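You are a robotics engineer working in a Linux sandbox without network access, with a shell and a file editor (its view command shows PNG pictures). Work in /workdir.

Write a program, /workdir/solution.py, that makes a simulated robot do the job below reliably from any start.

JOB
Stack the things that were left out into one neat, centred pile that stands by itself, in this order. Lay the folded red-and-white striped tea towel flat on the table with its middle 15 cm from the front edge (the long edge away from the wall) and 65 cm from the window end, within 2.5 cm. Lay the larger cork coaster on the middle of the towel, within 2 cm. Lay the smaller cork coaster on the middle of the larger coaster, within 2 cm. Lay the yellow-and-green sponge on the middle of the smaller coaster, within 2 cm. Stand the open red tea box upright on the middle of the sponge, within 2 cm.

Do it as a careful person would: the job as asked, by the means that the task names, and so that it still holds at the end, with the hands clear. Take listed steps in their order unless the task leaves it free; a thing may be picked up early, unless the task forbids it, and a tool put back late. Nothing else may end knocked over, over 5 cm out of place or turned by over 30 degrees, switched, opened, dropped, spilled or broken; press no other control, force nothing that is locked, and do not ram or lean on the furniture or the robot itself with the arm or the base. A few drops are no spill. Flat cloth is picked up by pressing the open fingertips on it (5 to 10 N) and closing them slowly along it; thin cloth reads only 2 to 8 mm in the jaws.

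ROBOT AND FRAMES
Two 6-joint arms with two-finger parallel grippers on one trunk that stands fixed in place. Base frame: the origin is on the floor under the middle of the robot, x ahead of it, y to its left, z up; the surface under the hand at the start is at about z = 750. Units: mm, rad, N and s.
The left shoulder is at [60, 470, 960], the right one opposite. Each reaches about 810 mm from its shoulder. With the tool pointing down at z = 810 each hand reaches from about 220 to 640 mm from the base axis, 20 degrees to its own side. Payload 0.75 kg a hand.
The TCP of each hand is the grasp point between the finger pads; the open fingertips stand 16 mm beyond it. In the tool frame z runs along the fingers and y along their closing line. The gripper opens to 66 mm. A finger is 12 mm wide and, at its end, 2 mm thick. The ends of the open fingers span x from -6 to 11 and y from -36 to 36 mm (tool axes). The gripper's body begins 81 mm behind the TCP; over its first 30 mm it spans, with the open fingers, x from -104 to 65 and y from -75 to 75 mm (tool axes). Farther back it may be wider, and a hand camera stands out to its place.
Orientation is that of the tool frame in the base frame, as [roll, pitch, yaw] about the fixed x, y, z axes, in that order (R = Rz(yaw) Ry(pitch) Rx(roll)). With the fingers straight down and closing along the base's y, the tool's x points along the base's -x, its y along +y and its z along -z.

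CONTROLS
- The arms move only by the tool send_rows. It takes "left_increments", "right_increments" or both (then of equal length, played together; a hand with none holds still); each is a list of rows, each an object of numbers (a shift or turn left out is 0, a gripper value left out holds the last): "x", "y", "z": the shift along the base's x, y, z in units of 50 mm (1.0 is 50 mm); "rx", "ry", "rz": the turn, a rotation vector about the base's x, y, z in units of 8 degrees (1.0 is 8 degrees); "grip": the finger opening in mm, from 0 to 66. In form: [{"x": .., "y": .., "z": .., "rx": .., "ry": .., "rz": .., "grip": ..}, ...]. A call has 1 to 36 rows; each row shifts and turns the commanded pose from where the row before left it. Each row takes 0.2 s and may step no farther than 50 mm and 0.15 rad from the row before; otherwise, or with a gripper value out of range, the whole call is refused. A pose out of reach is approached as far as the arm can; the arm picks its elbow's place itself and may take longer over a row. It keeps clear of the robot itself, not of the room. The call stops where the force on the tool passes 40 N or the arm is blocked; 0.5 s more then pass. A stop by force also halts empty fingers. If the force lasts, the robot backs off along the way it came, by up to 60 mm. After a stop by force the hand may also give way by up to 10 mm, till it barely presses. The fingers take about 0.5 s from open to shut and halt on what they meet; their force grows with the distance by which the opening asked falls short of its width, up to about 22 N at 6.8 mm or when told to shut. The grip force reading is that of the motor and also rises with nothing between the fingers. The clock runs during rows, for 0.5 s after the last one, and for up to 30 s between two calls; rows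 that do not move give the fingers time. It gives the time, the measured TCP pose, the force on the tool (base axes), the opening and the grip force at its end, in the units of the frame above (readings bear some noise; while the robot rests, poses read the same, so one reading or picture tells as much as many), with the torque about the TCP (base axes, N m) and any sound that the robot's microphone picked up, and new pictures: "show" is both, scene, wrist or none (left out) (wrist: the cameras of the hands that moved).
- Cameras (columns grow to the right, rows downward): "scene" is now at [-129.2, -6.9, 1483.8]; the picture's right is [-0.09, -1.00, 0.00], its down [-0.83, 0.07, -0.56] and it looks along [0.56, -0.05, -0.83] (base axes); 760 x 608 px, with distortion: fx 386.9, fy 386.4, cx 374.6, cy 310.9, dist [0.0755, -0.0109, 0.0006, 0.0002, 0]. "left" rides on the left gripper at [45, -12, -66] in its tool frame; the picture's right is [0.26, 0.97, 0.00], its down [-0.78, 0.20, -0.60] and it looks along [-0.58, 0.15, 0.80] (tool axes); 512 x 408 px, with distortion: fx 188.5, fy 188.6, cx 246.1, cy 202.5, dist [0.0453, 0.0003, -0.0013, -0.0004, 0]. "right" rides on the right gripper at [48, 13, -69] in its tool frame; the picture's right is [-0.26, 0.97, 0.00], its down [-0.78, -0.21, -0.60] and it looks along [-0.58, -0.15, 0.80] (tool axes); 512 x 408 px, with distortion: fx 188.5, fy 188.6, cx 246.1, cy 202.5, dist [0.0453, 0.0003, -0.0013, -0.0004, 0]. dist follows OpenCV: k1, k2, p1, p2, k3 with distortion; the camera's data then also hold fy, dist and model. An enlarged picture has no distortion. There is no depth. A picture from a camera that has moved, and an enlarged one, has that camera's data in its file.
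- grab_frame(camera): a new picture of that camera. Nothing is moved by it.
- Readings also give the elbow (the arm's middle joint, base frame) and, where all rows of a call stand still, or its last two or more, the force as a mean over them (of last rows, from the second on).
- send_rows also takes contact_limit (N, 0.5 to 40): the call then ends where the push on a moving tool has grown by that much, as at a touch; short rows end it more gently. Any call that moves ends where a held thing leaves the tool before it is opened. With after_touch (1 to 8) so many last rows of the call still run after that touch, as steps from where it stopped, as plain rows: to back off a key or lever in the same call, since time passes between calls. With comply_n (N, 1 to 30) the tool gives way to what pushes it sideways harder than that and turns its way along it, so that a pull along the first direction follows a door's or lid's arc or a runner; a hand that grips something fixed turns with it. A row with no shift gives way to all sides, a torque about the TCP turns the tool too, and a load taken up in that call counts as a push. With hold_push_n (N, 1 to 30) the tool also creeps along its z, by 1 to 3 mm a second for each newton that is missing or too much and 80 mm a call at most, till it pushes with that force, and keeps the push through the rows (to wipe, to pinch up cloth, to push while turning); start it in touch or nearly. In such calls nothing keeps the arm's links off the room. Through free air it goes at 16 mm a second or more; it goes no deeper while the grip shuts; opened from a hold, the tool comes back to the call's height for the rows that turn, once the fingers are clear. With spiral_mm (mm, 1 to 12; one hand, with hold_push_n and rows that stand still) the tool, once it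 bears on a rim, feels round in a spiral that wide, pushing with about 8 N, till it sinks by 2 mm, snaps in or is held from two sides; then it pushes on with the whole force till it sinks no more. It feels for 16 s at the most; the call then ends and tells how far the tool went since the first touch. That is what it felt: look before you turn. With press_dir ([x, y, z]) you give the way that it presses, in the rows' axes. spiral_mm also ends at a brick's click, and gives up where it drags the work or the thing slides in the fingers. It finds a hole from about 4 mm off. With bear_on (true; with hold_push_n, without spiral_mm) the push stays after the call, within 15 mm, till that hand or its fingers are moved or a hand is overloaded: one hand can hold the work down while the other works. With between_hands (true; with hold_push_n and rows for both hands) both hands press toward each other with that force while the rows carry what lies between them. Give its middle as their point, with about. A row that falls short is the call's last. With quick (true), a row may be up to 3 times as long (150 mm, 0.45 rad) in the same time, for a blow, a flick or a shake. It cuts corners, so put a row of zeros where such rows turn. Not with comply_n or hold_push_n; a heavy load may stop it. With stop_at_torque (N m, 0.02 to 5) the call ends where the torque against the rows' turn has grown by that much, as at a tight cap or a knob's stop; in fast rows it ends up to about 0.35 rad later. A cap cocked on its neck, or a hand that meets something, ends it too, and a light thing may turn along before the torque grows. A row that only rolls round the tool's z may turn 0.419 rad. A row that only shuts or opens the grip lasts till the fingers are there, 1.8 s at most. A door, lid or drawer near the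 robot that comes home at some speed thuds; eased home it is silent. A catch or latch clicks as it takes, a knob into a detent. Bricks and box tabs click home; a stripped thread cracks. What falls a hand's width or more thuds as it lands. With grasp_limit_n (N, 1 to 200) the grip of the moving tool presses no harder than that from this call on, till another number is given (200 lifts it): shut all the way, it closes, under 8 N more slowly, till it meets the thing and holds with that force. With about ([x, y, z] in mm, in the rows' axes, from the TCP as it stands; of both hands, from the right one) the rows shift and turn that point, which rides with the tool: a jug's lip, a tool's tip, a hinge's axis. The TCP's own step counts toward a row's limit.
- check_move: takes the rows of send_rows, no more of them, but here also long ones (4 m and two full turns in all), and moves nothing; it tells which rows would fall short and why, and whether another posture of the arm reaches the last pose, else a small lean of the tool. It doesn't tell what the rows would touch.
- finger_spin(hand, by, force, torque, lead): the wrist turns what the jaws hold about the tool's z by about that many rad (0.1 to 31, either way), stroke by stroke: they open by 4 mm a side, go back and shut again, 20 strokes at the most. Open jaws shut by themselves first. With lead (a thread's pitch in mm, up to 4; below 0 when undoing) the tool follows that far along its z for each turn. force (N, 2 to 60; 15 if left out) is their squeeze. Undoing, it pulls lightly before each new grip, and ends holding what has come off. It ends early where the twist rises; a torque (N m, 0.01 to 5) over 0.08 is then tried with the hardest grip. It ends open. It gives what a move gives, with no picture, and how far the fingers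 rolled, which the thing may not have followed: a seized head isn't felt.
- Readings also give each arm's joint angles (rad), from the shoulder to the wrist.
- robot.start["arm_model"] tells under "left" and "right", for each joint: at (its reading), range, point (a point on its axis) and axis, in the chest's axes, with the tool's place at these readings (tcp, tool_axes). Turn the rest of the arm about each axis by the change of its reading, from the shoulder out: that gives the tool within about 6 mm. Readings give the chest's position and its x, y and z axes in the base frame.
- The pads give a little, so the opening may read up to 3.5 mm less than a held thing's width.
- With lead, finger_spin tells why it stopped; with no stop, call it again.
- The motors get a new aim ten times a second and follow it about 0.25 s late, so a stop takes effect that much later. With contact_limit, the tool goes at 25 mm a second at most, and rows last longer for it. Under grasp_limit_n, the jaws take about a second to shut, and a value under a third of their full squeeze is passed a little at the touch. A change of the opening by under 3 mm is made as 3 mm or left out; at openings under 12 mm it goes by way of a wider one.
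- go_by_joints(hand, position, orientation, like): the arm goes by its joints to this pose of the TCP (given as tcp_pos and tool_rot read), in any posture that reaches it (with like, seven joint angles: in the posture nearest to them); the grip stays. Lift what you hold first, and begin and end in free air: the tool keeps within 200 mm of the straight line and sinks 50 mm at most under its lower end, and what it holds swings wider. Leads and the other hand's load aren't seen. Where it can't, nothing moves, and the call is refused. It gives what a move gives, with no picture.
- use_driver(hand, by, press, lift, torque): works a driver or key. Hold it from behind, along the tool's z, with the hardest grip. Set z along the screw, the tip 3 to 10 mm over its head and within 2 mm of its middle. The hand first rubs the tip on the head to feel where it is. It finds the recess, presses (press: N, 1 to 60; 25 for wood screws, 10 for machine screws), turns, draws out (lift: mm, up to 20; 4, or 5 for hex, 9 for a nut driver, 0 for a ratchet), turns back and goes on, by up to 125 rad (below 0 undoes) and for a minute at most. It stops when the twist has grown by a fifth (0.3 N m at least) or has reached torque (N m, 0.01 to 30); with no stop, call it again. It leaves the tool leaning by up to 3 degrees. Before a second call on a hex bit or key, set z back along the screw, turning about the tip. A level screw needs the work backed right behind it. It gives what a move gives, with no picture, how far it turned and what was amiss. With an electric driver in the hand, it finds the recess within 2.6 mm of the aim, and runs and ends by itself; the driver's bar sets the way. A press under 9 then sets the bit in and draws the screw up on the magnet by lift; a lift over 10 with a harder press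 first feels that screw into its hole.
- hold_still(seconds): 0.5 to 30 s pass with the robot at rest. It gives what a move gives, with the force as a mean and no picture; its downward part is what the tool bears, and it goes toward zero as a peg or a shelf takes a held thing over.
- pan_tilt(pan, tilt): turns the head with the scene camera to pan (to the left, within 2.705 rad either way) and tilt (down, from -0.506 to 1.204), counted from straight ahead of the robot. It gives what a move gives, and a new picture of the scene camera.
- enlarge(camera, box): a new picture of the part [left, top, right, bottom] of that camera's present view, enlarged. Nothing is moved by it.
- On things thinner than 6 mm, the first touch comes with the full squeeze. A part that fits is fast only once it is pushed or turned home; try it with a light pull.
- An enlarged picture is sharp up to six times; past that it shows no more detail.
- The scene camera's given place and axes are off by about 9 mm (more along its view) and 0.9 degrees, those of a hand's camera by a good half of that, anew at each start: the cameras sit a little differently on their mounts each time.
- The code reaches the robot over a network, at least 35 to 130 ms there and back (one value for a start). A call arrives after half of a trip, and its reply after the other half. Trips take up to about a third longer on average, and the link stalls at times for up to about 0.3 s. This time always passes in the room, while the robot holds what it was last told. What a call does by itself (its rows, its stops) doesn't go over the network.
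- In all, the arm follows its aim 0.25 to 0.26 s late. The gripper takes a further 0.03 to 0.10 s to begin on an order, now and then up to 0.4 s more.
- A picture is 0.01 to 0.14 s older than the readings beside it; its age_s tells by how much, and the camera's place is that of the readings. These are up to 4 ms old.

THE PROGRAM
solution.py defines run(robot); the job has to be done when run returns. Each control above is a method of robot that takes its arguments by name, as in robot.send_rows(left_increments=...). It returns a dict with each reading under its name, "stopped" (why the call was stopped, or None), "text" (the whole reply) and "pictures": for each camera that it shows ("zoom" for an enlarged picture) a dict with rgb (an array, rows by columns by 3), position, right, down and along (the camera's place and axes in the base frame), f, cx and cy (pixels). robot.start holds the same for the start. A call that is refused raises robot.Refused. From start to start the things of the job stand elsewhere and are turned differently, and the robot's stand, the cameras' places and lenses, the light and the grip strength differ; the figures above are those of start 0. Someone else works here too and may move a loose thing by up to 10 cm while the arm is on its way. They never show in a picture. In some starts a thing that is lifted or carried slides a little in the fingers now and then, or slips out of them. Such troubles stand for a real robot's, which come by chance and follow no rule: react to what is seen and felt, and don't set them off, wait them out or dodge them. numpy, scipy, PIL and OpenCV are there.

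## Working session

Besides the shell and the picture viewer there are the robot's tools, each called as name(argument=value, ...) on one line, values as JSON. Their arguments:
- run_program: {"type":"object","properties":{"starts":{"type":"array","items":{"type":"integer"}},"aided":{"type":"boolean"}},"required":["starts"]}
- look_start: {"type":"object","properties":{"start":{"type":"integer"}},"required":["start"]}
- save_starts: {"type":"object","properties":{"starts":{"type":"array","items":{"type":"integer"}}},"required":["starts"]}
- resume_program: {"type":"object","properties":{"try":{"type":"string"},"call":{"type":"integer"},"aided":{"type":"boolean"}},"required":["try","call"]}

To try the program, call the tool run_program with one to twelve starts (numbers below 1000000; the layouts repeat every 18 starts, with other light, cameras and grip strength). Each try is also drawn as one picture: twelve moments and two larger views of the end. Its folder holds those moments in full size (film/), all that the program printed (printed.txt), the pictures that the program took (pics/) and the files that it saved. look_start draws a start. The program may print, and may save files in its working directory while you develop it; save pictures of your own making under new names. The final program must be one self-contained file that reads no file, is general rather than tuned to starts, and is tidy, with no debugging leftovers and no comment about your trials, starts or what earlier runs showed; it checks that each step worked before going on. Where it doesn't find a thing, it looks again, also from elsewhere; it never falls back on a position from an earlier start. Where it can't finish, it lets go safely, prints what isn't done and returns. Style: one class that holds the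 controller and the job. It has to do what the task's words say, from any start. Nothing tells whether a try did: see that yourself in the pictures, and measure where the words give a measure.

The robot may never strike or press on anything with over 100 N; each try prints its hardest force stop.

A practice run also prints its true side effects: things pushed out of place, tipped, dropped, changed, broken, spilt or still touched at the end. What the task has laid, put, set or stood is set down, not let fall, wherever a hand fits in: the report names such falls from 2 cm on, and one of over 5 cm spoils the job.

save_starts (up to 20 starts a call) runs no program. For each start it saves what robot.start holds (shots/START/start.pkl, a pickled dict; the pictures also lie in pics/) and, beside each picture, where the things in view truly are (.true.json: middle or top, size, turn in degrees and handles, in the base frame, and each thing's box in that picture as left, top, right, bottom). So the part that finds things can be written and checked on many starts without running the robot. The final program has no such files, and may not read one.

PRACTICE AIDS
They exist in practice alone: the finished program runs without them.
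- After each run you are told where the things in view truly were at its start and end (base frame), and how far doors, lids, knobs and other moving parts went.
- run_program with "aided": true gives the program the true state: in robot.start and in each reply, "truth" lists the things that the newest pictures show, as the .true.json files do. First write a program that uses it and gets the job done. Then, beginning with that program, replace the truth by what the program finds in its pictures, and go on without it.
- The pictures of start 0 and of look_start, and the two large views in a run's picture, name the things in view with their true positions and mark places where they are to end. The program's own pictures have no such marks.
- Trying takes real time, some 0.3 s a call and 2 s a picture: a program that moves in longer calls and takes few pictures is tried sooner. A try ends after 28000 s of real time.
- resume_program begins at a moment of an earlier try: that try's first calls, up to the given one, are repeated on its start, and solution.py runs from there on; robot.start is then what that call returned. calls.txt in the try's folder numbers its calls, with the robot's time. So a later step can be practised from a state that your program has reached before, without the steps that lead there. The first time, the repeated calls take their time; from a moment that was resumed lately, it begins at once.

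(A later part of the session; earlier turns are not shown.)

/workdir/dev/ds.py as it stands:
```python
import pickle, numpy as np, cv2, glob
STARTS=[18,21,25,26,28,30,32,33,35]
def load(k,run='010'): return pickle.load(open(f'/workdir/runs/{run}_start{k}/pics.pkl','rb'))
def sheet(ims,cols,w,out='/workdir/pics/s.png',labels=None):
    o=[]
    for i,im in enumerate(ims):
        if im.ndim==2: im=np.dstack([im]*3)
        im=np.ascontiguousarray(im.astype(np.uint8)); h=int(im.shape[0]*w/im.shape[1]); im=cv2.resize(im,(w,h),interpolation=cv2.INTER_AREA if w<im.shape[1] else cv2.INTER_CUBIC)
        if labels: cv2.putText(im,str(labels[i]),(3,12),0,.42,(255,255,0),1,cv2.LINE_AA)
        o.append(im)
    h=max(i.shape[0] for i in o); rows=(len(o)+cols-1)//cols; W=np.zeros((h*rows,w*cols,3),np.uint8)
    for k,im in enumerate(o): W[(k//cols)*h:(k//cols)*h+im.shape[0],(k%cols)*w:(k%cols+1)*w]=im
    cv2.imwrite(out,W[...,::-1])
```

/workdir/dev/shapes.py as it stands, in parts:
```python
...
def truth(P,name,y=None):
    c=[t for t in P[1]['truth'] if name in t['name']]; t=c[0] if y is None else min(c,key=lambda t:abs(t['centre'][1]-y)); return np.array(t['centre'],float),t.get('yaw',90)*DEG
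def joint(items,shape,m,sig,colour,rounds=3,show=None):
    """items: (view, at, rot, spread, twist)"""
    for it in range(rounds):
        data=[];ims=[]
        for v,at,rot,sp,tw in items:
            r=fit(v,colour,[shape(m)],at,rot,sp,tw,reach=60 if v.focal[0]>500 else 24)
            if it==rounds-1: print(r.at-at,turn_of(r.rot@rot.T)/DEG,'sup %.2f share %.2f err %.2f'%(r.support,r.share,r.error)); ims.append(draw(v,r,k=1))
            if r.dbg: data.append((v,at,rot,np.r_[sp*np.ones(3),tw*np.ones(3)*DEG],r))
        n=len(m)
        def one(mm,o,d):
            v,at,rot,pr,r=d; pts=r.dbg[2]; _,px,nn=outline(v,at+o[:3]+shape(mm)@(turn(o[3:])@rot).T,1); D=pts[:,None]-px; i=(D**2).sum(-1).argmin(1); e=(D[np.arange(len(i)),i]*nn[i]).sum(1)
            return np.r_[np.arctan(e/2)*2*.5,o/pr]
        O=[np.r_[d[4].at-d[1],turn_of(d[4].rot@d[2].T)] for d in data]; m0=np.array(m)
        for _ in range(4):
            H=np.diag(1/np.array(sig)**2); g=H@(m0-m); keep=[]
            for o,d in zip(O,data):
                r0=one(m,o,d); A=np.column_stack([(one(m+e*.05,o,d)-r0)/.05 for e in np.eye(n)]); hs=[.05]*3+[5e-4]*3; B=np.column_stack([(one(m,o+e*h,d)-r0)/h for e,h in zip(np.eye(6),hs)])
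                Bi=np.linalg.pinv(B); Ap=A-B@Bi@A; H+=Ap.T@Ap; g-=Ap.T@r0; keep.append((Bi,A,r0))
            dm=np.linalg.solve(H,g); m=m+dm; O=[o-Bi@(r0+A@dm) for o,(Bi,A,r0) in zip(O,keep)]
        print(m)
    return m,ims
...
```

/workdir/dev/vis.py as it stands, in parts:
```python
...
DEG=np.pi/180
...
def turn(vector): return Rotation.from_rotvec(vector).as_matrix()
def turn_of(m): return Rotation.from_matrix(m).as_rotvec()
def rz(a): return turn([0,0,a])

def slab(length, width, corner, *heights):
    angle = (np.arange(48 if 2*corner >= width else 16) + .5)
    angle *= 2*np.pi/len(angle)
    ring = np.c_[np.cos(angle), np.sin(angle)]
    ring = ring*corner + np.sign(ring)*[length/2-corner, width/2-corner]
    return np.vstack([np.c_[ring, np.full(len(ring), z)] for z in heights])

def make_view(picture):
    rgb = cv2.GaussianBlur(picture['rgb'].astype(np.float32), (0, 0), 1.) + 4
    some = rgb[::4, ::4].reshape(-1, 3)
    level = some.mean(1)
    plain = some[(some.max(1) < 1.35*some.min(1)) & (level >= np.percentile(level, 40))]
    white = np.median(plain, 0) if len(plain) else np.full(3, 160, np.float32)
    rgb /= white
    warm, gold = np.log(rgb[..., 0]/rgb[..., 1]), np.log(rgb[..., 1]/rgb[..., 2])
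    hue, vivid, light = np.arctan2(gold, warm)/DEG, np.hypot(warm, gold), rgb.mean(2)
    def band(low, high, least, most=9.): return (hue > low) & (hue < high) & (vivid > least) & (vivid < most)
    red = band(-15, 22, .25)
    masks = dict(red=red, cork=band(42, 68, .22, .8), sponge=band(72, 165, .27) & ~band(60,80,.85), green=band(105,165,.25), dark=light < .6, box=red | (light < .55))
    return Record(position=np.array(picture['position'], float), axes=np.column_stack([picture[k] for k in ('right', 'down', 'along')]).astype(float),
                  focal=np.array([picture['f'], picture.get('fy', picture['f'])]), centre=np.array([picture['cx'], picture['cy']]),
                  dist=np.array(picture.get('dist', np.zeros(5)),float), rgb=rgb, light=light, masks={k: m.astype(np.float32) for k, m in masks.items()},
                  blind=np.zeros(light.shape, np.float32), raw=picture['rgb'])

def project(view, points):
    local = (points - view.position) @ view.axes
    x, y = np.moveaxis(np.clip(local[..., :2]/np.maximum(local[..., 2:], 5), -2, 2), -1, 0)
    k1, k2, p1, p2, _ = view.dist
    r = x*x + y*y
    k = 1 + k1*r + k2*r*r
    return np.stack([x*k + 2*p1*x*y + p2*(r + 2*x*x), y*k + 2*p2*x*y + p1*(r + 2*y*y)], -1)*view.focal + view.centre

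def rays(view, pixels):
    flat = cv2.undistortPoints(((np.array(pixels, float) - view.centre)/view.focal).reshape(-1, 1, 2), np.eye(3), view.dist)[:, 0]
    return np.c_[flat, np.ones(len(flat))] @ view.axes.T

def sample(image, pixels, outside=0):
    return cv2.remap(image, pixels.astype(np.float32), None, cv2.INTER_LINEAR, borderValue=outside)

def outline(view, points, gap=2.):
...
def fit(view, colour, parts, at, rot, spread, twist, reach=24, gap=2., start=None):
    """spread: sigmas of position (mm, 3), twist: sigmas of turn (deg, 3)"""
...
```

View /workdir/pics/s.png

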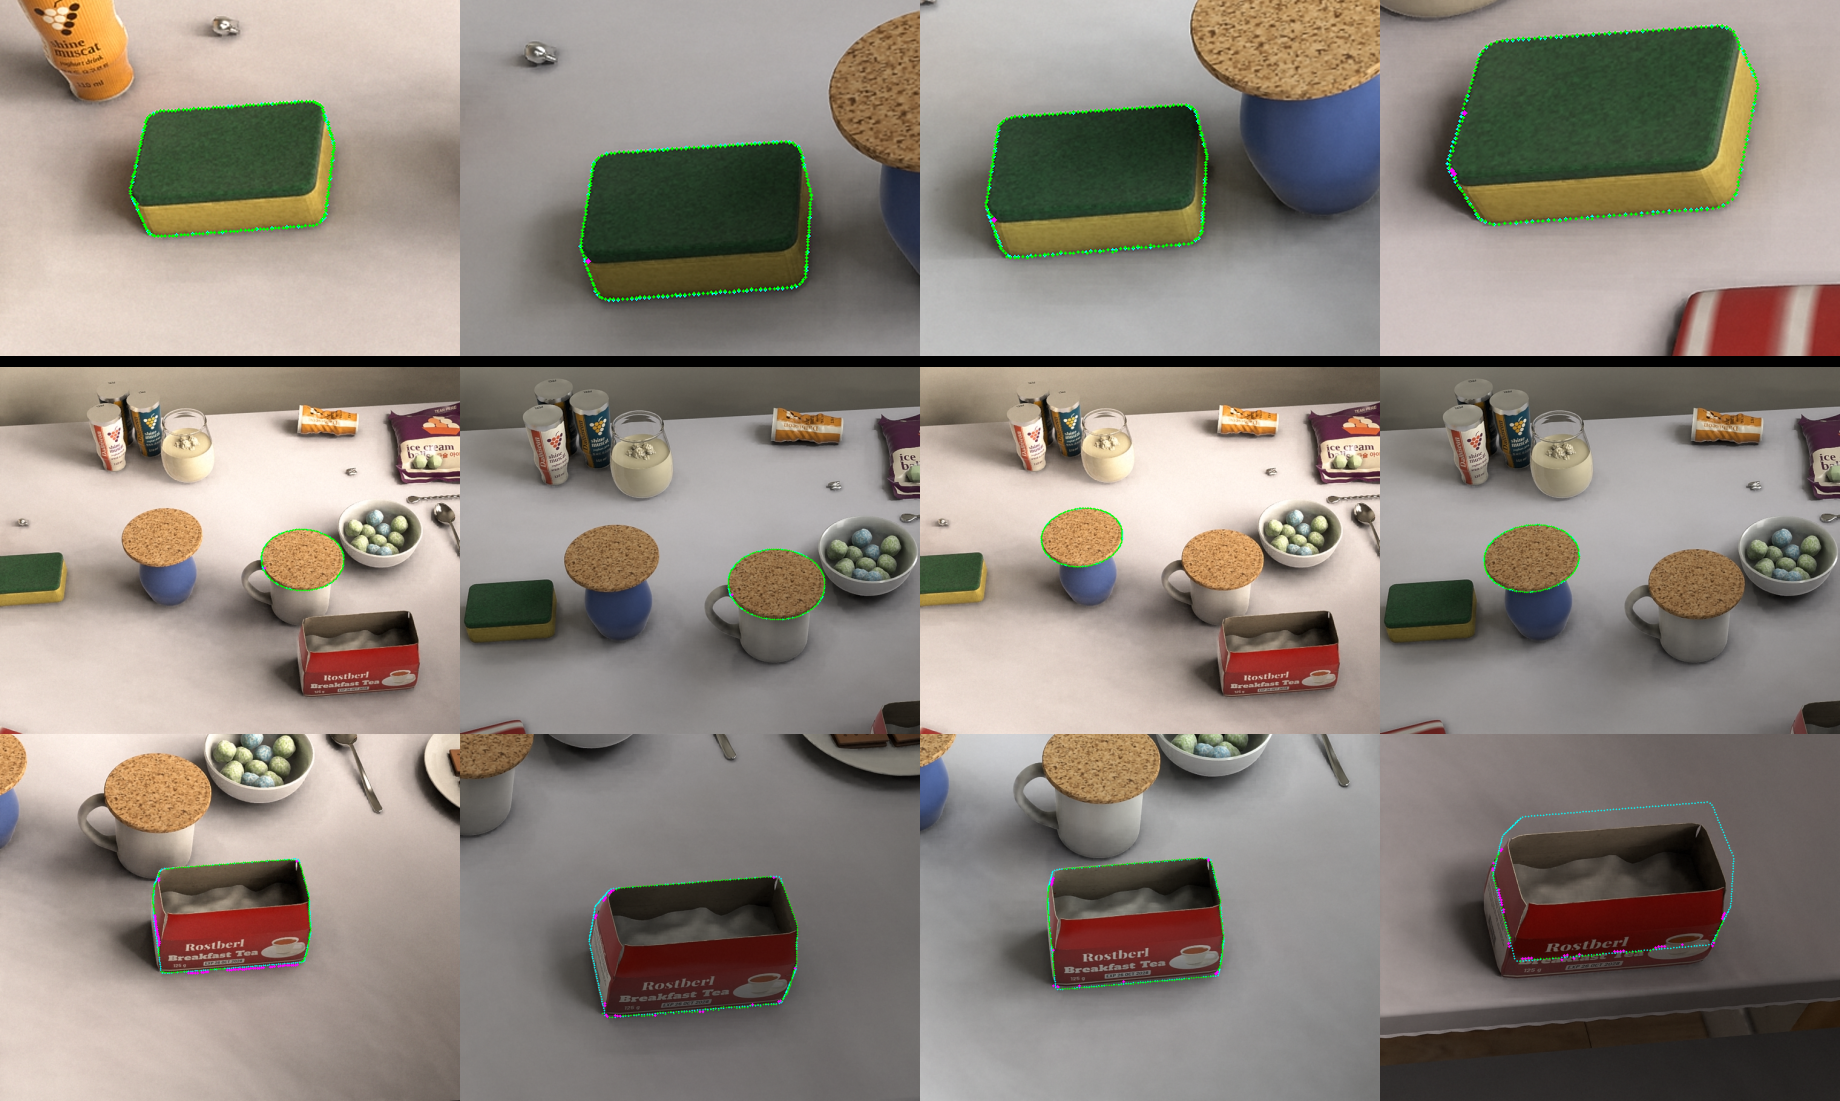

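```bash
cd /workdir
python3 - <<'E'
import sys; sys.path.insert(0,'/workdir/dev')
from ds import *
P=load(1,'009'); print([(i,p['cam'],p['tag']) for i,p in enumerate(P)])
i0=[i for i,p in enumerate(P) if p['tag']=='sponge34'][0]
S=P[i0:i0+7]+P[i0+10:i0+19]
sheet([p['rgb'] for p in S],4,460,labels=[p['tag'] for p in S])
E
grep -n -i -A1 sponge runs/009_start1/printed.txt | head -20
```

```text
[(0, 'scene', 'survey'), (1, 'scene', 'towel'), (2, 'left', 'towel'), (3, 'left', 'towel'), (4, 'left', 'coaster50'), (5, 'left', 'coaster18'), (6, 'left', 'coaster0'), (7, 'scene', ''), (8, 'scene', ''), (9, 'left', 'held'), (10, 'scene', ''), (11, 'left', 'place70'), (12, 'left', 'place15'), (13, 'scene', ''), (14, 'scene', ''), (15, 'left', 'opened'), (16, 'scene', ''), (17, 'scene', ''), (18, 'left', 'coaster50'), (19, 'left', 'coaster18'), (20, 'left', 'coaster0'), (21, 'scene', ''), (22, 'scene', ''), (23, 'left', 'held'), (24, 'scene', ''), (25, 'left', 'place70'), (26, 'left', 'place15'), (27, 'scene', ''), (28, 'scene', ''), (29, 'left', 'opened'), (30, 'scene', ''), (31, 'scene', ''), (32, 'left', 'sponge130'), (33, 'left', 'sponge60'), (34, 'left', 'sponge34'), (35, 'left', 'sponge0'), (36, 'scene', ''), (37, 'left', 'held'), (38, 'scene', ''), (39, 'left', 'place20'), (40, 'scene', ''), (41, 'scene', 'pile'), (42, 'scene', 'box'), (43, 'right', 'box140'), (44, 'right', 'box70'), (45, 'right', 'box35'), (46, 'right', 'box0'), (47, 'scene', ''), (48, 'right', 'held'), (49, 'scene', '')]
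45:     > sponge [[515.0, 289.0, 769.0], [[546.0, 244.0, 764.0], [547.0, 334.0, 762.0], [483.0, 333.0, 777.0], [482.0, 246.0, 778.0]]]
46-l at [516.3 285.1 775.6]  F [-8.9, 3.1, 6.6] op 52.2 3.5 [ 22  42  82   0  56 -68]
--
48:     > sponge [[515.0, 292.0, 862.0], [[547.0, 248.0, 868.0], [548.0, 336.0, 866.0], [483.0, 336.0, 857.0], [482.0, 248.0, 858.0]]]
49-   settle [np.float64(10.7), np.float64(3.3), np.float64(1.6), np.float64(0.7)] l at [400.6  47.8 822.8] [ 0.6  0.3 -0.2] F [-0.3, 0.1, 5.9] op 40.7 3.6 [ 51  47  63   0  71 -39]
50:     > sponge [[400.0, 52.0, 800.0], [[432.0, 8.0, 802.0], [434.0, 96.0, 801.0], [368.0, 95.0, 801.0], [366.0, 10.0, 803.0]]]
51-l at [398.6  49.3 799.2]  F [-9.3, 12.3, 2.5] op 66.0 0.1 [ 51  49  64   0  68 -39]
--
53:     > sponge [[406.0, 57.0, 805.0], [[423.0, 11.0, 785.0], [421.0, 104.0, 787.0], [390.0, 104.0, 824.0], [392.0, 10.0, 823.0]]]
54-r at [ 366.8 -278.9  962.8] [0.8 0.6 0.8] F [-11.8, -6.8, -2.2] op 66.0 0.1 [ 32   3 105   0  72 -58]
```

View /workdir/pics/s.png

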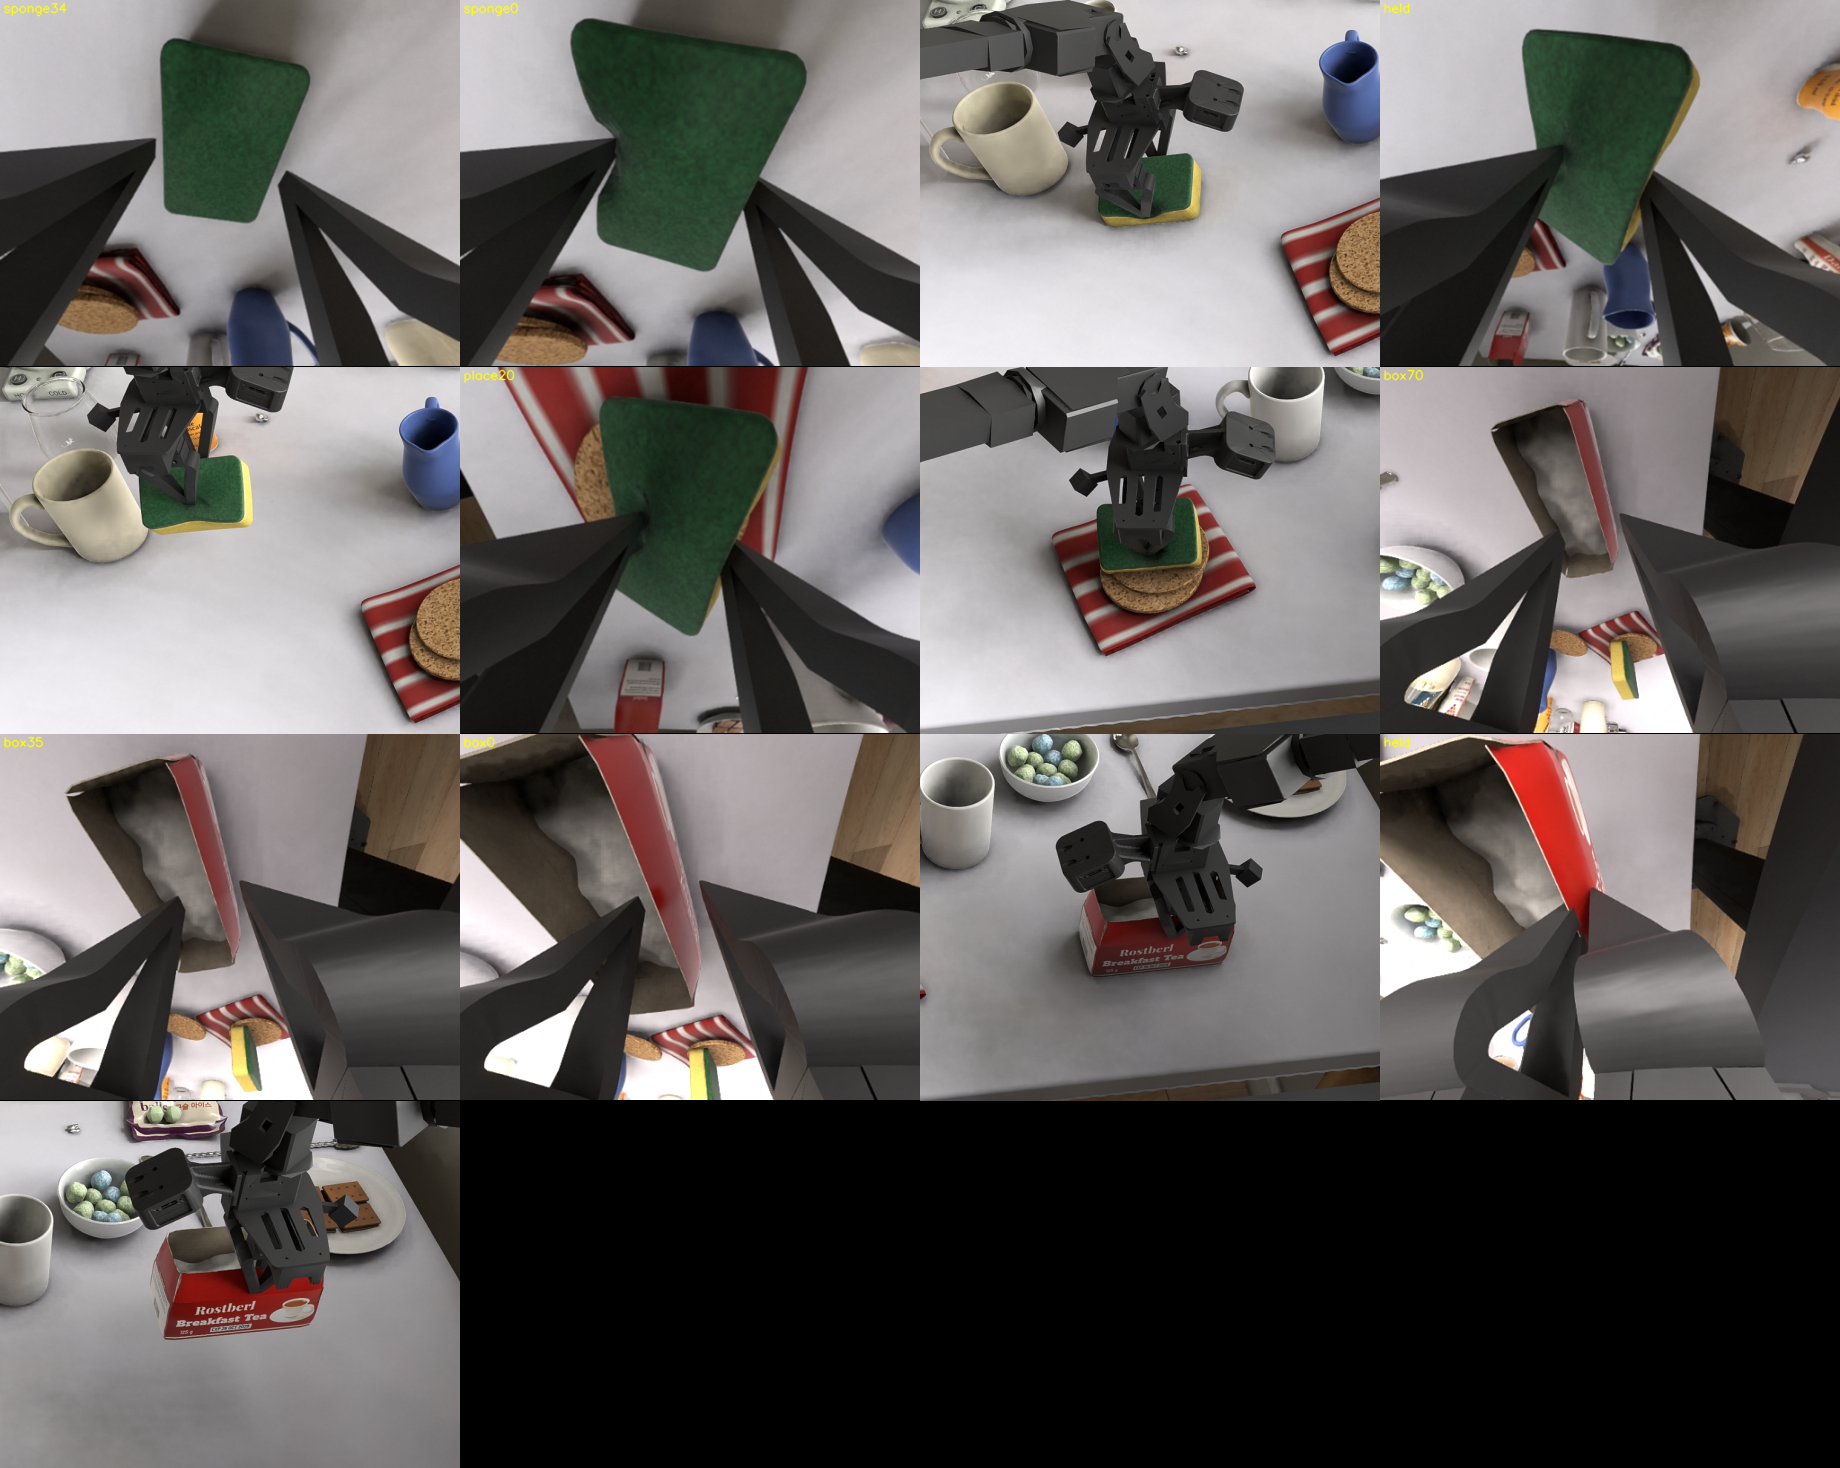

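```bash
cd /workdir
cat >> dev/vis.py <<'E'

def level(view):
    """Turn that makes the room's straight edges run along the base's axes."""
    grey = cv2.cvtColor(view.raw, cv2.COLOR_RGB2GRAY)
    ends = cv2.createLineSegmentDetector().detect(grey)[0][:, 0]
    length = np.hypot(*(ends[:, :2] - ends[:, 2:]).T)
    ends, length = ends[length > 25], length[length > 25]
    planes = np.cross(rays(view, ends[:, :2]), rays(view, ends[:, 2:]))
    planes /= np.linalg.norm(planes, axis=1, keepdims=True)
    fix = np.zeros(3)
    for width in np.array([1.5, 1.5, 1, 1, .6, .6, .4, .4])*DEG:
        normals = planes @ turn(fix).T
        axis = np.eye(3)[np.abs(normals).argmin(1)]
        miss, jac = (normals*axis).sum(1), np.cross(normals, axis)
        weight = (np.minimum(length, 150)/30/DEG)**2/(1 + (miss/width)**2)**2
        fix = fix - np.linalg.solve((jac.T*weight) @ jac + np.eye(3)/DEG**2, (jac.T*weight) @ miss + fix/DEG**2)
    return turn(fix)

def grid(centre, span, step):
    axes = [c + np.arange(-(s//step), s//step + 1)*step for c, s in zip(centre, span)]
    return np.stack(np.meshgrid(*axes), -1).reshape(-1, 3)

def search(view, colour, shape, places, rots, count=1):
    mask = view.masks[colour]*(1 - view.blind)
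    scores = []
    for rot in rots:
        middle = places.mean(0)
        rim = outline(view, middle + shape @ rot.T, 12.)[0] - middle
        fill = lambda k: sample(mask, project(view, places[:, None] + k*rim)).mean(1)
        scores.append(fill(.5)/2 + fill(.85) - fill(1.15))
    best, scores = np.argmax(scores, 0), np.max(scores, 0)
    found = []
    while len(found) < count and scores.max() > .25:
        i = scores.argmax()
        found.append((places[i], rots[best[i]], scores[i]))
        scores[np.linalg.norm(places - places[i], axis=1) < 70] = 0
    return found
E
cat > dev/t1.py <<'E'
from shapes import *
import time
SP=slab(95,64.5,7.5,-16,16); CO=slab(100,100,50,-2.4,2.4)
for k in STARTS:
    P=load(k); out=[]
    fx=[level(make_view(P[i])) for i in(0,1)]
    for F in(np.eye(3),fx[1]):
        d=[]
        for i,name,y,col,sh in((4,'sponge',None,'sponge',SP),(3,'coaster',70,'cork',CO),(3,'coaster',-100,'cork',CO)):
            v=make_view(P[i]); v.axes=F@v.axes; at,yaw=truth(P,name,y)
            a,R,s=search(v,col,sh,grid(at,[40,40,0],5),[rz(90*DEG)])[0]
            r=fit(v,col,[sh],a,R,20,[1,1,1] if F is not fx[1] else [.2,.2,1]); d.append(r.at-at)
        out.append(np.round(d,1).ravel())
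    print(k,turn_of(fx[0])/DEG,turn_of(fx[1])/DEG,'\n    ',out[0],'\n    ',out[1])
E
cd dev; python3 t1.py
```

```text
18 [-0.15  0.47  0.26] [-0.18  0.49  0.23] 
     [ 20.5   2.  -11.8  13.1  -0.8  -6.1   8.2  -0.8  -2.9] 
     [ 14.2   3.  -20.2   8.7   0.1 -13.8   5.3  -0.8 -10.5]
21 [-0.29 -0.28  0.18] [-0.29 -0.32  0.19] 
     [ -0.5  -0.  -26.   -6.2  -2.  -20.1  -8.7  -2.2 -18.8] 
     [  4.2  -1.  -23.9  -1.3  -2.7 -17.7  -3.3  -3.5 -15.9]
25 [-0.6   0.21 -0.65] [-0.65  0.2  -0.75] 
     [-5.3 22.1  6.3 -8.  19.8  9.8 -9.7 18.4 11.3] 
     [ -5.7   4.4   1.8  -8.    3.3   5.3 -11.1   2.2   8.2]
26 [-0.13  1.2   0.49] [-0.49  1.24  0.3 ] 
     [28.2  5.8 -1.  19.5  0.3  6.4 15.   0.4  7.2] 
     [ 12.4   3.7 -19.8   6.8  -1.2 -11.5   4.1  -2.   -9.1]
28 [ 0.29  0.31 -1.18] [ 0.1   0.22 -1.17] 
     [  5.8  20.  -10.3   7.4  17.4  -5.6   4.9  15.5  -0.5] 
     [ 10.5   5.8 -13.4   6.7   2.6  -8.5   3.9   1.6  -6.1]
30 [-0.35 -0.04  0.05] [-0.33 -0.07  0.03] 
     [ -2.8   7.7  -8.4  -6.5   5.6  -4.2 -11.7   5.1   0.1] 
     [-1.1  4.  -9.8 -5.   2.3 -4.6 -8.7  1.4 -1. ]
32 [0.78 0.74 0.26] [0.54 0.89 0.34] 
     [  6.5 -23.5  -4.7   0.5 -23.4   0.5  -3.3 -23.2   4. ] 
     [ -4.5 -11.8 -16.1  -7.9 -12.9 -11.8 -10.1 -13.6  -9.8]
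33 [0.45 0.52 0.03] [0.46 0.54 0.03] 
     [12.2 -6.9 -1.4  7.2 -8.1  5.9  5.  -8.4  8.8] 
     [ 6.1 -0.4 -7.1  2.8 -2.4 -2.1  0.8 -3.2 -0.5]
35 [ 0.39 -0.11  0.14] [ 0.43 -0.06  0.14] 
     [  9.6  -1.5 -11.9   2.8  -3.9  -3.5  -1.2  -4.3   1.1] 
     [10.4  6.2 -9.8  4.3  2.9 -3.   1.2  2.  -0.3]
```

```bash
cd /workdir/dev; cat > t2.py <<'E'
from shapes import *
ims=[]
for k in (18,21,26,28,33,35):
    P=load(k)
    for i in(5,16):
        v=make_view(P[i]); rgb=v.rgb; warm,gold=np.log(rgb[...,0]/rgb[...,1]),np.log(rgb[...,1]/rgb[...,2])
        ims.append(v.raw); ims.append(np.dstack([v.masks['red']*255,np.clip(1-v.light,0,1)*(v.light<.65)*300,(gold>.09)*255]).clip(0,255))
sheet(ims,4,440)
E
python3 t2.py
```

```text
(no output)
```

View /workdir/pics/s.png

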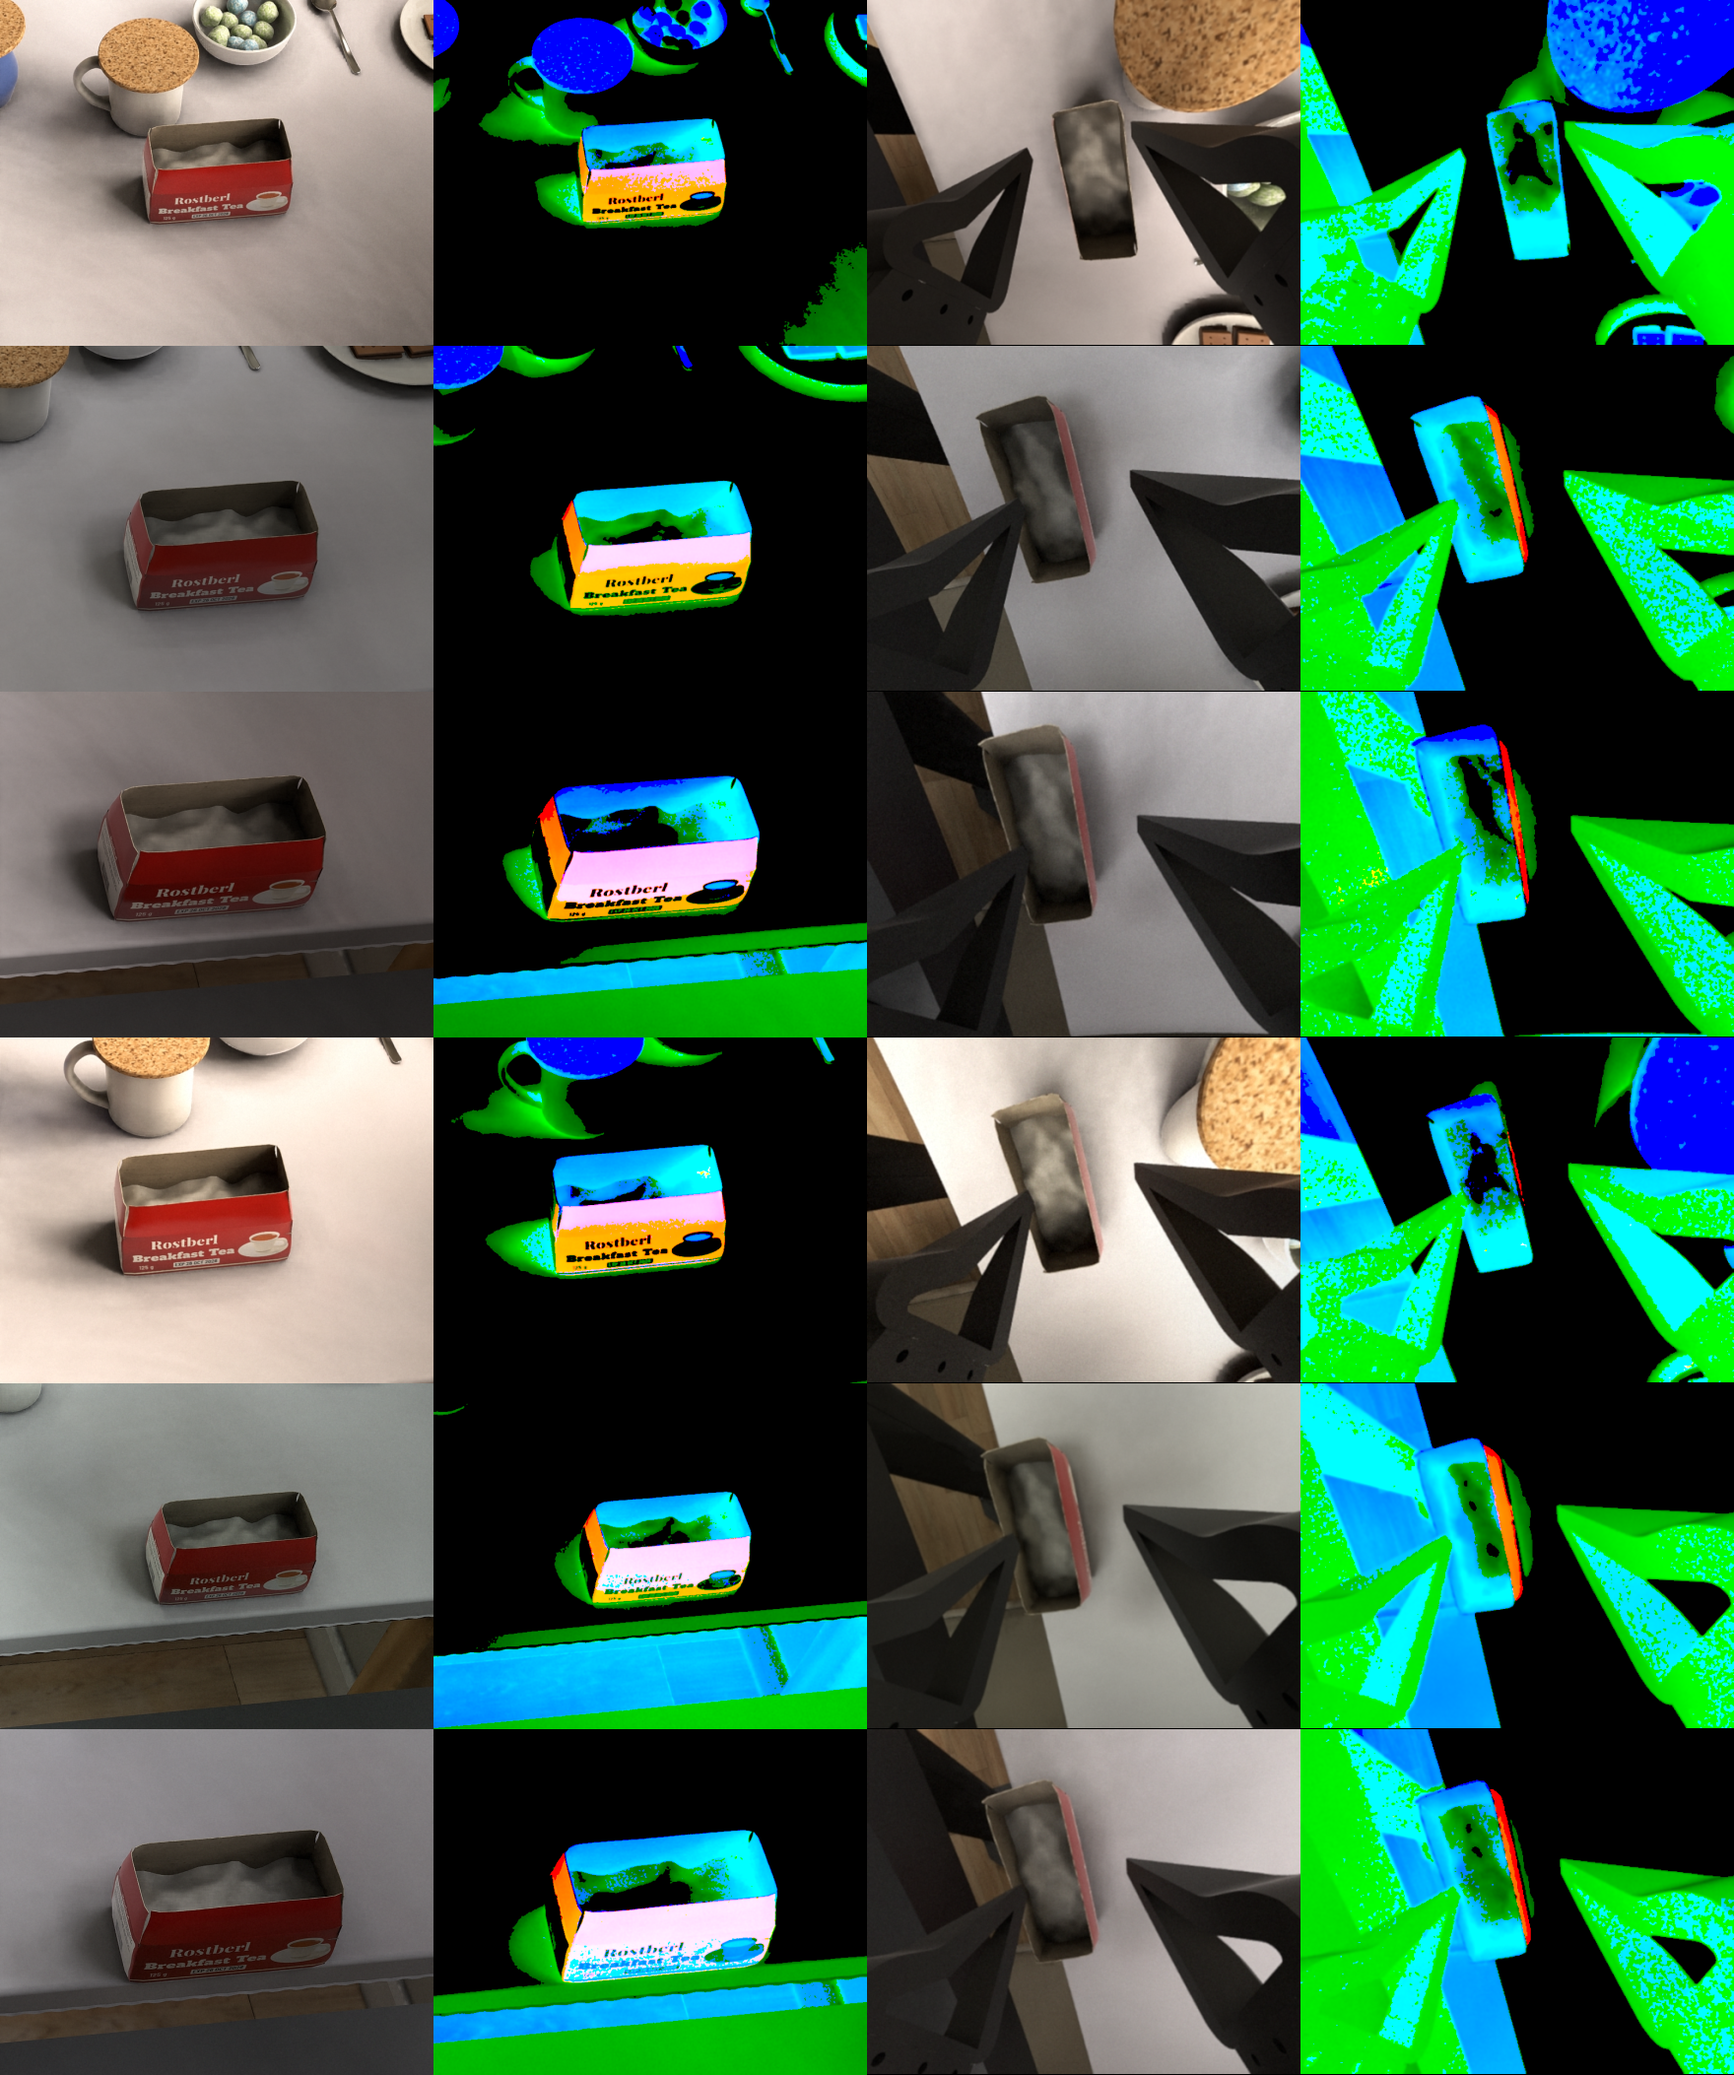

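```bash
cd /workdir/dev; python3 - <<'E'
s=open('vis.py').read()
s=s.replace("box=red | (light < .55))","box=red | (band(30,100,.1,.3) & (light<.8)), towel=red)")
open('vis.py','w').write(s)
E
cat > t3.py <<'E'
from shapes import *
def close(v,name,mm,at):
    k=int(mm*v.focal[0]/np.linalg.norm(at-v.position))|1
    v.masks[name]=cv2.morphologyEx(v.masks[name],cv2.MORPH_CLOSE,np.ones((k,k),np.uint8))
sp=lambda m:np.vstack([slab(m[0],m[1],m[2],m[3]+2,m[4]-2),slab(m[0]-2*m[5],m[1]-2*m[5],m[2],m[3],m[4])])
co=lambda m:slab(m[0],m[0],m[0]/2,-m[1],m[1])
bx=lambda m:np.vstack([slab(m[0],m[1],3,-39),slab(m[6],m[7],3,m[2]),slab(m[3],m[4],3,m[5])])
tw=lambda m:slab(m[0],m[0],m[1],m[2],m[3])
M=dict(sponge=np.array([95,64.5,7.5,-16,16,.8]),cork=np.array([100,2.4]),box=np.array([134,66,15,126,52,39.,136,68]),towel=np.array([156,5,-7,5.]))
SH=dict(sponge=sp,cork=co,box=bx,towel=tw); SG=dict(sponge=[5,5,3,2,2,1],cork=[5,2],box=[5,5,5,5,5,2,5,5],towel=[5,2,2,2])
items={n:[] for n in M}; cams={}
for k in STARTS:
    P=load(k); F=level(make_view(P[1])); obs=[]
    for i,name,y,col,mm in((4,'sponge',None,'sponge',2),(3,'coaster',70,'cork',3),(3,'coaster',-100,'cork',3),(5,'tea box',None,'box',9),(2,'towel',None,'towel',18)):
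        v=make_view(P[i]); v.axes=F@v.axes; at,yaw=truth(P,name,y); close(v,col,mm,at); sh=SH[col](M[col])
        a,R,s=search(v,col,sh,grid(at,[40,40,0],5),[rz(yaw)])[0]
        r=fit(v,col,[sh],a,R,[20,20,8],[.2,.2,1]); obs.append((v,col,at,yaw,r))
    c=obs[0][0].position
    def res(x):
        o=[x[:3]/12,x[3:]/[.15,.15,.4]]
        for v,col,at,yaw,r in obs:
            d=turn(x[3:]*DEG)@(r.at-c); t=at-c-x[:3]; o.append((d/np.linalg.norm(d)*np.linalg.norm(t)-t)/dict(sponge=.7,cork=.3,box=2,towel=2)[col])
        return np.concatenate(o)
    x=least_squares(res,np.zeros(6)).x; print(k,x,res(x)[6:].round(1)); cams[k]=(c+x[:3],turn(x[3:]*DEG)@F)
    for v,col,at,yaw,r in obs:
        v.position=c+x[:3]; v.axes=turn(x[3:]*DEG)@v.axes; items[col].append((v,at,rz(yaw),[.5,.5,1.5] if col!='towel' else [2,2,1.5],[.1,.1,.5]))
pickle.dump(cams,open('cams.pkl','wb')); out=[]
for n in M:
    m,ims=joint(items[n],SH[n],M[n],SG[n],n,2); out+=ims[:8] if n=='box' else ims[:4] if n=='towel' else []
sheet(out,4,460)
E
sed -i 's/reach=60 if v.focal\[0\]>500 else 24/reach=14/' shapes.py; python3 t3.py
```

```text
18 [-4.77  0.5   9.85  0.02 -0.   -0.02] [ 0.  -0.2 -0.1 -0.   0.6  0.  -0.2 -0.3 -0.1  0.5 -0.4  0.4  0.9 -0.7  0.2]
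21 [ 3.59  3.09 13.79  0.02 -0.08 -0.01] [-0.1 -0.2 -0.2 -0.1  0.5 -0.1 -0.2 -0.3 -0.1  0.6 -0.8  0.7  1.8 -0.1  1.1]
25 [13.05 -1.31 -9.84 -0.    0.01 -0.1 ] [ 0.1 -0.2 -0.   0.1  0.4  0.1 -0.2 -0.3 -0.2  0.6  0.   0.4 -0.1 -0.2 -0.2]
26 [-2.97  2.01  7.73  0.01 -0.01 -0.03] [ 0.3 -0.3  0.1 -0.   0.3 -0.  -0.1 -0.2 -0.1  0.5 -0.4  0.4 -0.2  0.1 -0.1]
28 [-1.25 -0.47  4.03  0.02  0.01 -0.12] [ 0.1 -0.4 -0.   0.1  0.5  0.2 -0.2 -0.2 -0.2  0.6 -0.1  0.5 -0.1 -0.7 -0.2]
30 [ 9.5  -0.23 -0.15 -0.   -0.01 -0.12] [ 0.3 -0.3  0.2  0.1  0.3  0.1 -0.3 -0.  -0.3  0.6 -0.9  0.7 -0.2 -0.1 -0.1]
32 [11.2  13.77  7.94  0.03 -0.04 -0.07] [ 0.1 -0.2  0.1  0.1  0.3  0.1 -0.2 -0.  -0.2  0.9 -0.8  0.7 -0.5 -0.3 -0.4]
33 [ 0.22  4.23 -1.31  0.   -0.04 -0.1 ] [-0.1  0.2 -0.1 -0.   0.4  0.  -0.2 -0.2 -0.2  0.7 -1.1  0.9  1.3 -0.5  0.6]
35 [-0.   -1.21 -0.6   0.01  0.01 -0.09] [ 0.2 -0.3  0.1  0.1  0.4  0.2 -0.2 -0.1 -0.2  0.4 -0.5  0.4 -0.2 -0.3 -0.3]
[ 94.95  64.45   7.9  -16.34  15.91   0.95]
[ 0.06 -0.08  0.11] [-0.    0.01 -0.04] sup 1.00 share 1.00 err 0.35
[ 0.01 -0.08 -0.02] [-0.    0.   -0.03] sup 0.99 share 0.99 err 0.29
[ 0.06 -0.13  0.17] [-0.01  0.   -0.04] sup 0.99 share 0.99 err 0.45
[ 0.12 -0.15  0.38] [-0.   -0.    0.01] sup 0.98 share 0.98 err 0.47
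[ 0.05 -0.16  0.2 ] [-0.   -0.01 -0.06] sup 1.00 share 1.00 err 0.50
[ 0.1  -0.18  0.45] [-0.    0.   -0.09] sup 0.98 share 0.98 err 0.58
[ 0.03 -0.15  0.31] [-0.    0.   -0.07] sup 0.99 share 0.99 err 0.36
[-0.11  0.08  0.24] [ 0.   -0.01 -0.07] sup 0.99 share 0.99 err 0.37
[ 0.08 -0.16  0.26] [-0.    0.   -0.04] sup 1.00 share 1.00 err 0.50
[ 94.95  64.51   7.97 -16.28  16.04   0.99]
[100.02   1.97]
[ 0.04  0.12 -0.02] [ 0.    0.01 -0.  ] sup 1.00 share 1.00 err 0.37
[-0.1  -0.07  0.02] [-0.01 -0.01  0.  ] sup 0.99 share 0.99 err 0.37
[-0.01  0.12 -0.04] [-0.   -0.01 -0.  ] sup 1.00 share 1.00 err 0.25
[-0.09 -0.07  0.01] [-0.01 -0.02  0.01] sup 0.99 share 0.99 err 0.34
[0.07 0.08 0.03] [-0.    0.01 -0.  ] sup 1.00 share 1.00 err 0.35
[-0.08 -0.03  0.01] [-0.01 -0.01  0.01] sup 0.99 share 0.99 err 0.38
[ 0.03  0.04 -0.02] [-0.  0. -0.] sup 1.00 share 1.00 err 0.34
[-0.08 -0.02  0.03] [-0.01 -0.01  0.  ] sup 0.99 share 0.99 err 0.32
[0.04 0.05 0.04] [ 0. -0. -0.] sup 0.91 share 0.91 err 0.51
[-0.11 -0.05 -0.03] [-0.01 -0.01 -0.  ] sup 0.91 share 0.91 err 0.46
[0.07 0.01 0.03] [ 0.    0.01 -0.  ] sup 0.98 share 0.98 err 0.46
[-0.12  0.01 -0.04] [-0.01 -0.01  0.  ] sup 0.99 share 0.99 err 0.38
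[0.04 0.05 0.04] [ 0.  0. -0.] sup 1.00 share 1.00 err 0.31
[-0.08  0.   -0.05] [-0.01 -0.01 -0.  ] sup 1.00 share 1.00 err 0.39
[-0.01  0.09  0.04] [-0. -0. -0.] sup 1.00 share 1.00 err 0.31
[-0.09 -0.03 -0.02] [-0.01 -0.02  0.  ] sup 0.99 share 0.99 err 0.36
[0.04 0.06 0.06] [ 0.  0. -0.] sup 1.00 share 1.00 err 0.36
[-0.1  -0.02 -0.  ] [-0.01 -0.01  0.01] sup 1.00 share 1.00 err 0.35
[100.   2.]
[135.88  65.79  12.91 123.97  47.23  42.74 132.96  67.13]
[-0.01 -0.12  1.74] [ 0.    0.02 -0.02] sup 0.84 share 0.84 err 0.83
[ 0.03 -0.37  2.01] [ 0.    0.01 -0.1 ] sup 0.73 share 0.73 err 0.99
[ 0.15 -0.19  1.61] [-0.    0.01  0.  ] sup 0.85 share 0.85 err 0.74
[0.19 0.07 1.79] [ 0.    0.02 -0.05] sup 0.72 share 0.72 err 0.90
[ 0.13 -0.29  1.51] [ 0.    0.   -0.04] sup 0.73 share 0.73 err 0.69
[0.58 0.18 1.6 ] [ 0.   -0.01 -0.08] sup 0.58 share 0.58 err 0.91
[ 0.28 -0.02  1.82] [ 0.    0.01 -0.16] sup 0.61 share 0.61 err 0.92
[-0.   -0.15  1.65] [ 0.    0.03 -0.16] sup 0.78 share 0.78 err 0.95
[ 0.11 -0.08  1.77] [0.   0.03 0.  ] sup 0.75 share 0.75 err 1.01
[136.7   65.16   8.63 124.04  47.03  43.38 132.6   67.48]
[155.99   6.02  -7.33   3.27]
[ 1.98  0.37 -0.84] [-0.06  0.    0.92] sup 0.49 share 0.49 err 1.25
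[0.2  2.33 0.54] [-0.    0.    0.12] sup 0.34 share 0.34 err 0.90
[ 0.52 -2.44 -0.39] [-0.02  0.    0.28] sup 0.66 share 0.66 err 0.85
[-0.02 -1.57  0.2 ] [-0.01 -0.02  0.39] sup 0.58 share 0.58 err 0.80
[0.75 1.72 0.74] [0.   0.01 0.07] sup 0.48 share 0.48 err 1.12
[ 1.08 -0.73 -0.49] [-0.02  0.01  0.41] sup 0.62 share 0.62 err 0.95
[-0.02 -0.41 -0.2 ] [-0.02  0.01  0.43] sup 0.54 share 0.54 err 1.08
[ 1.99 -1.1   1.35] [0.02 0.01 0.64] sup 0.56 share 0.56 err 1.02
[ 0.35  1.19 -0.8 ] [-0.02  0.01  0.13] sup 0.62 share 0.62 err 0.89
[155.04   6.72  -8.1    2.67]
```

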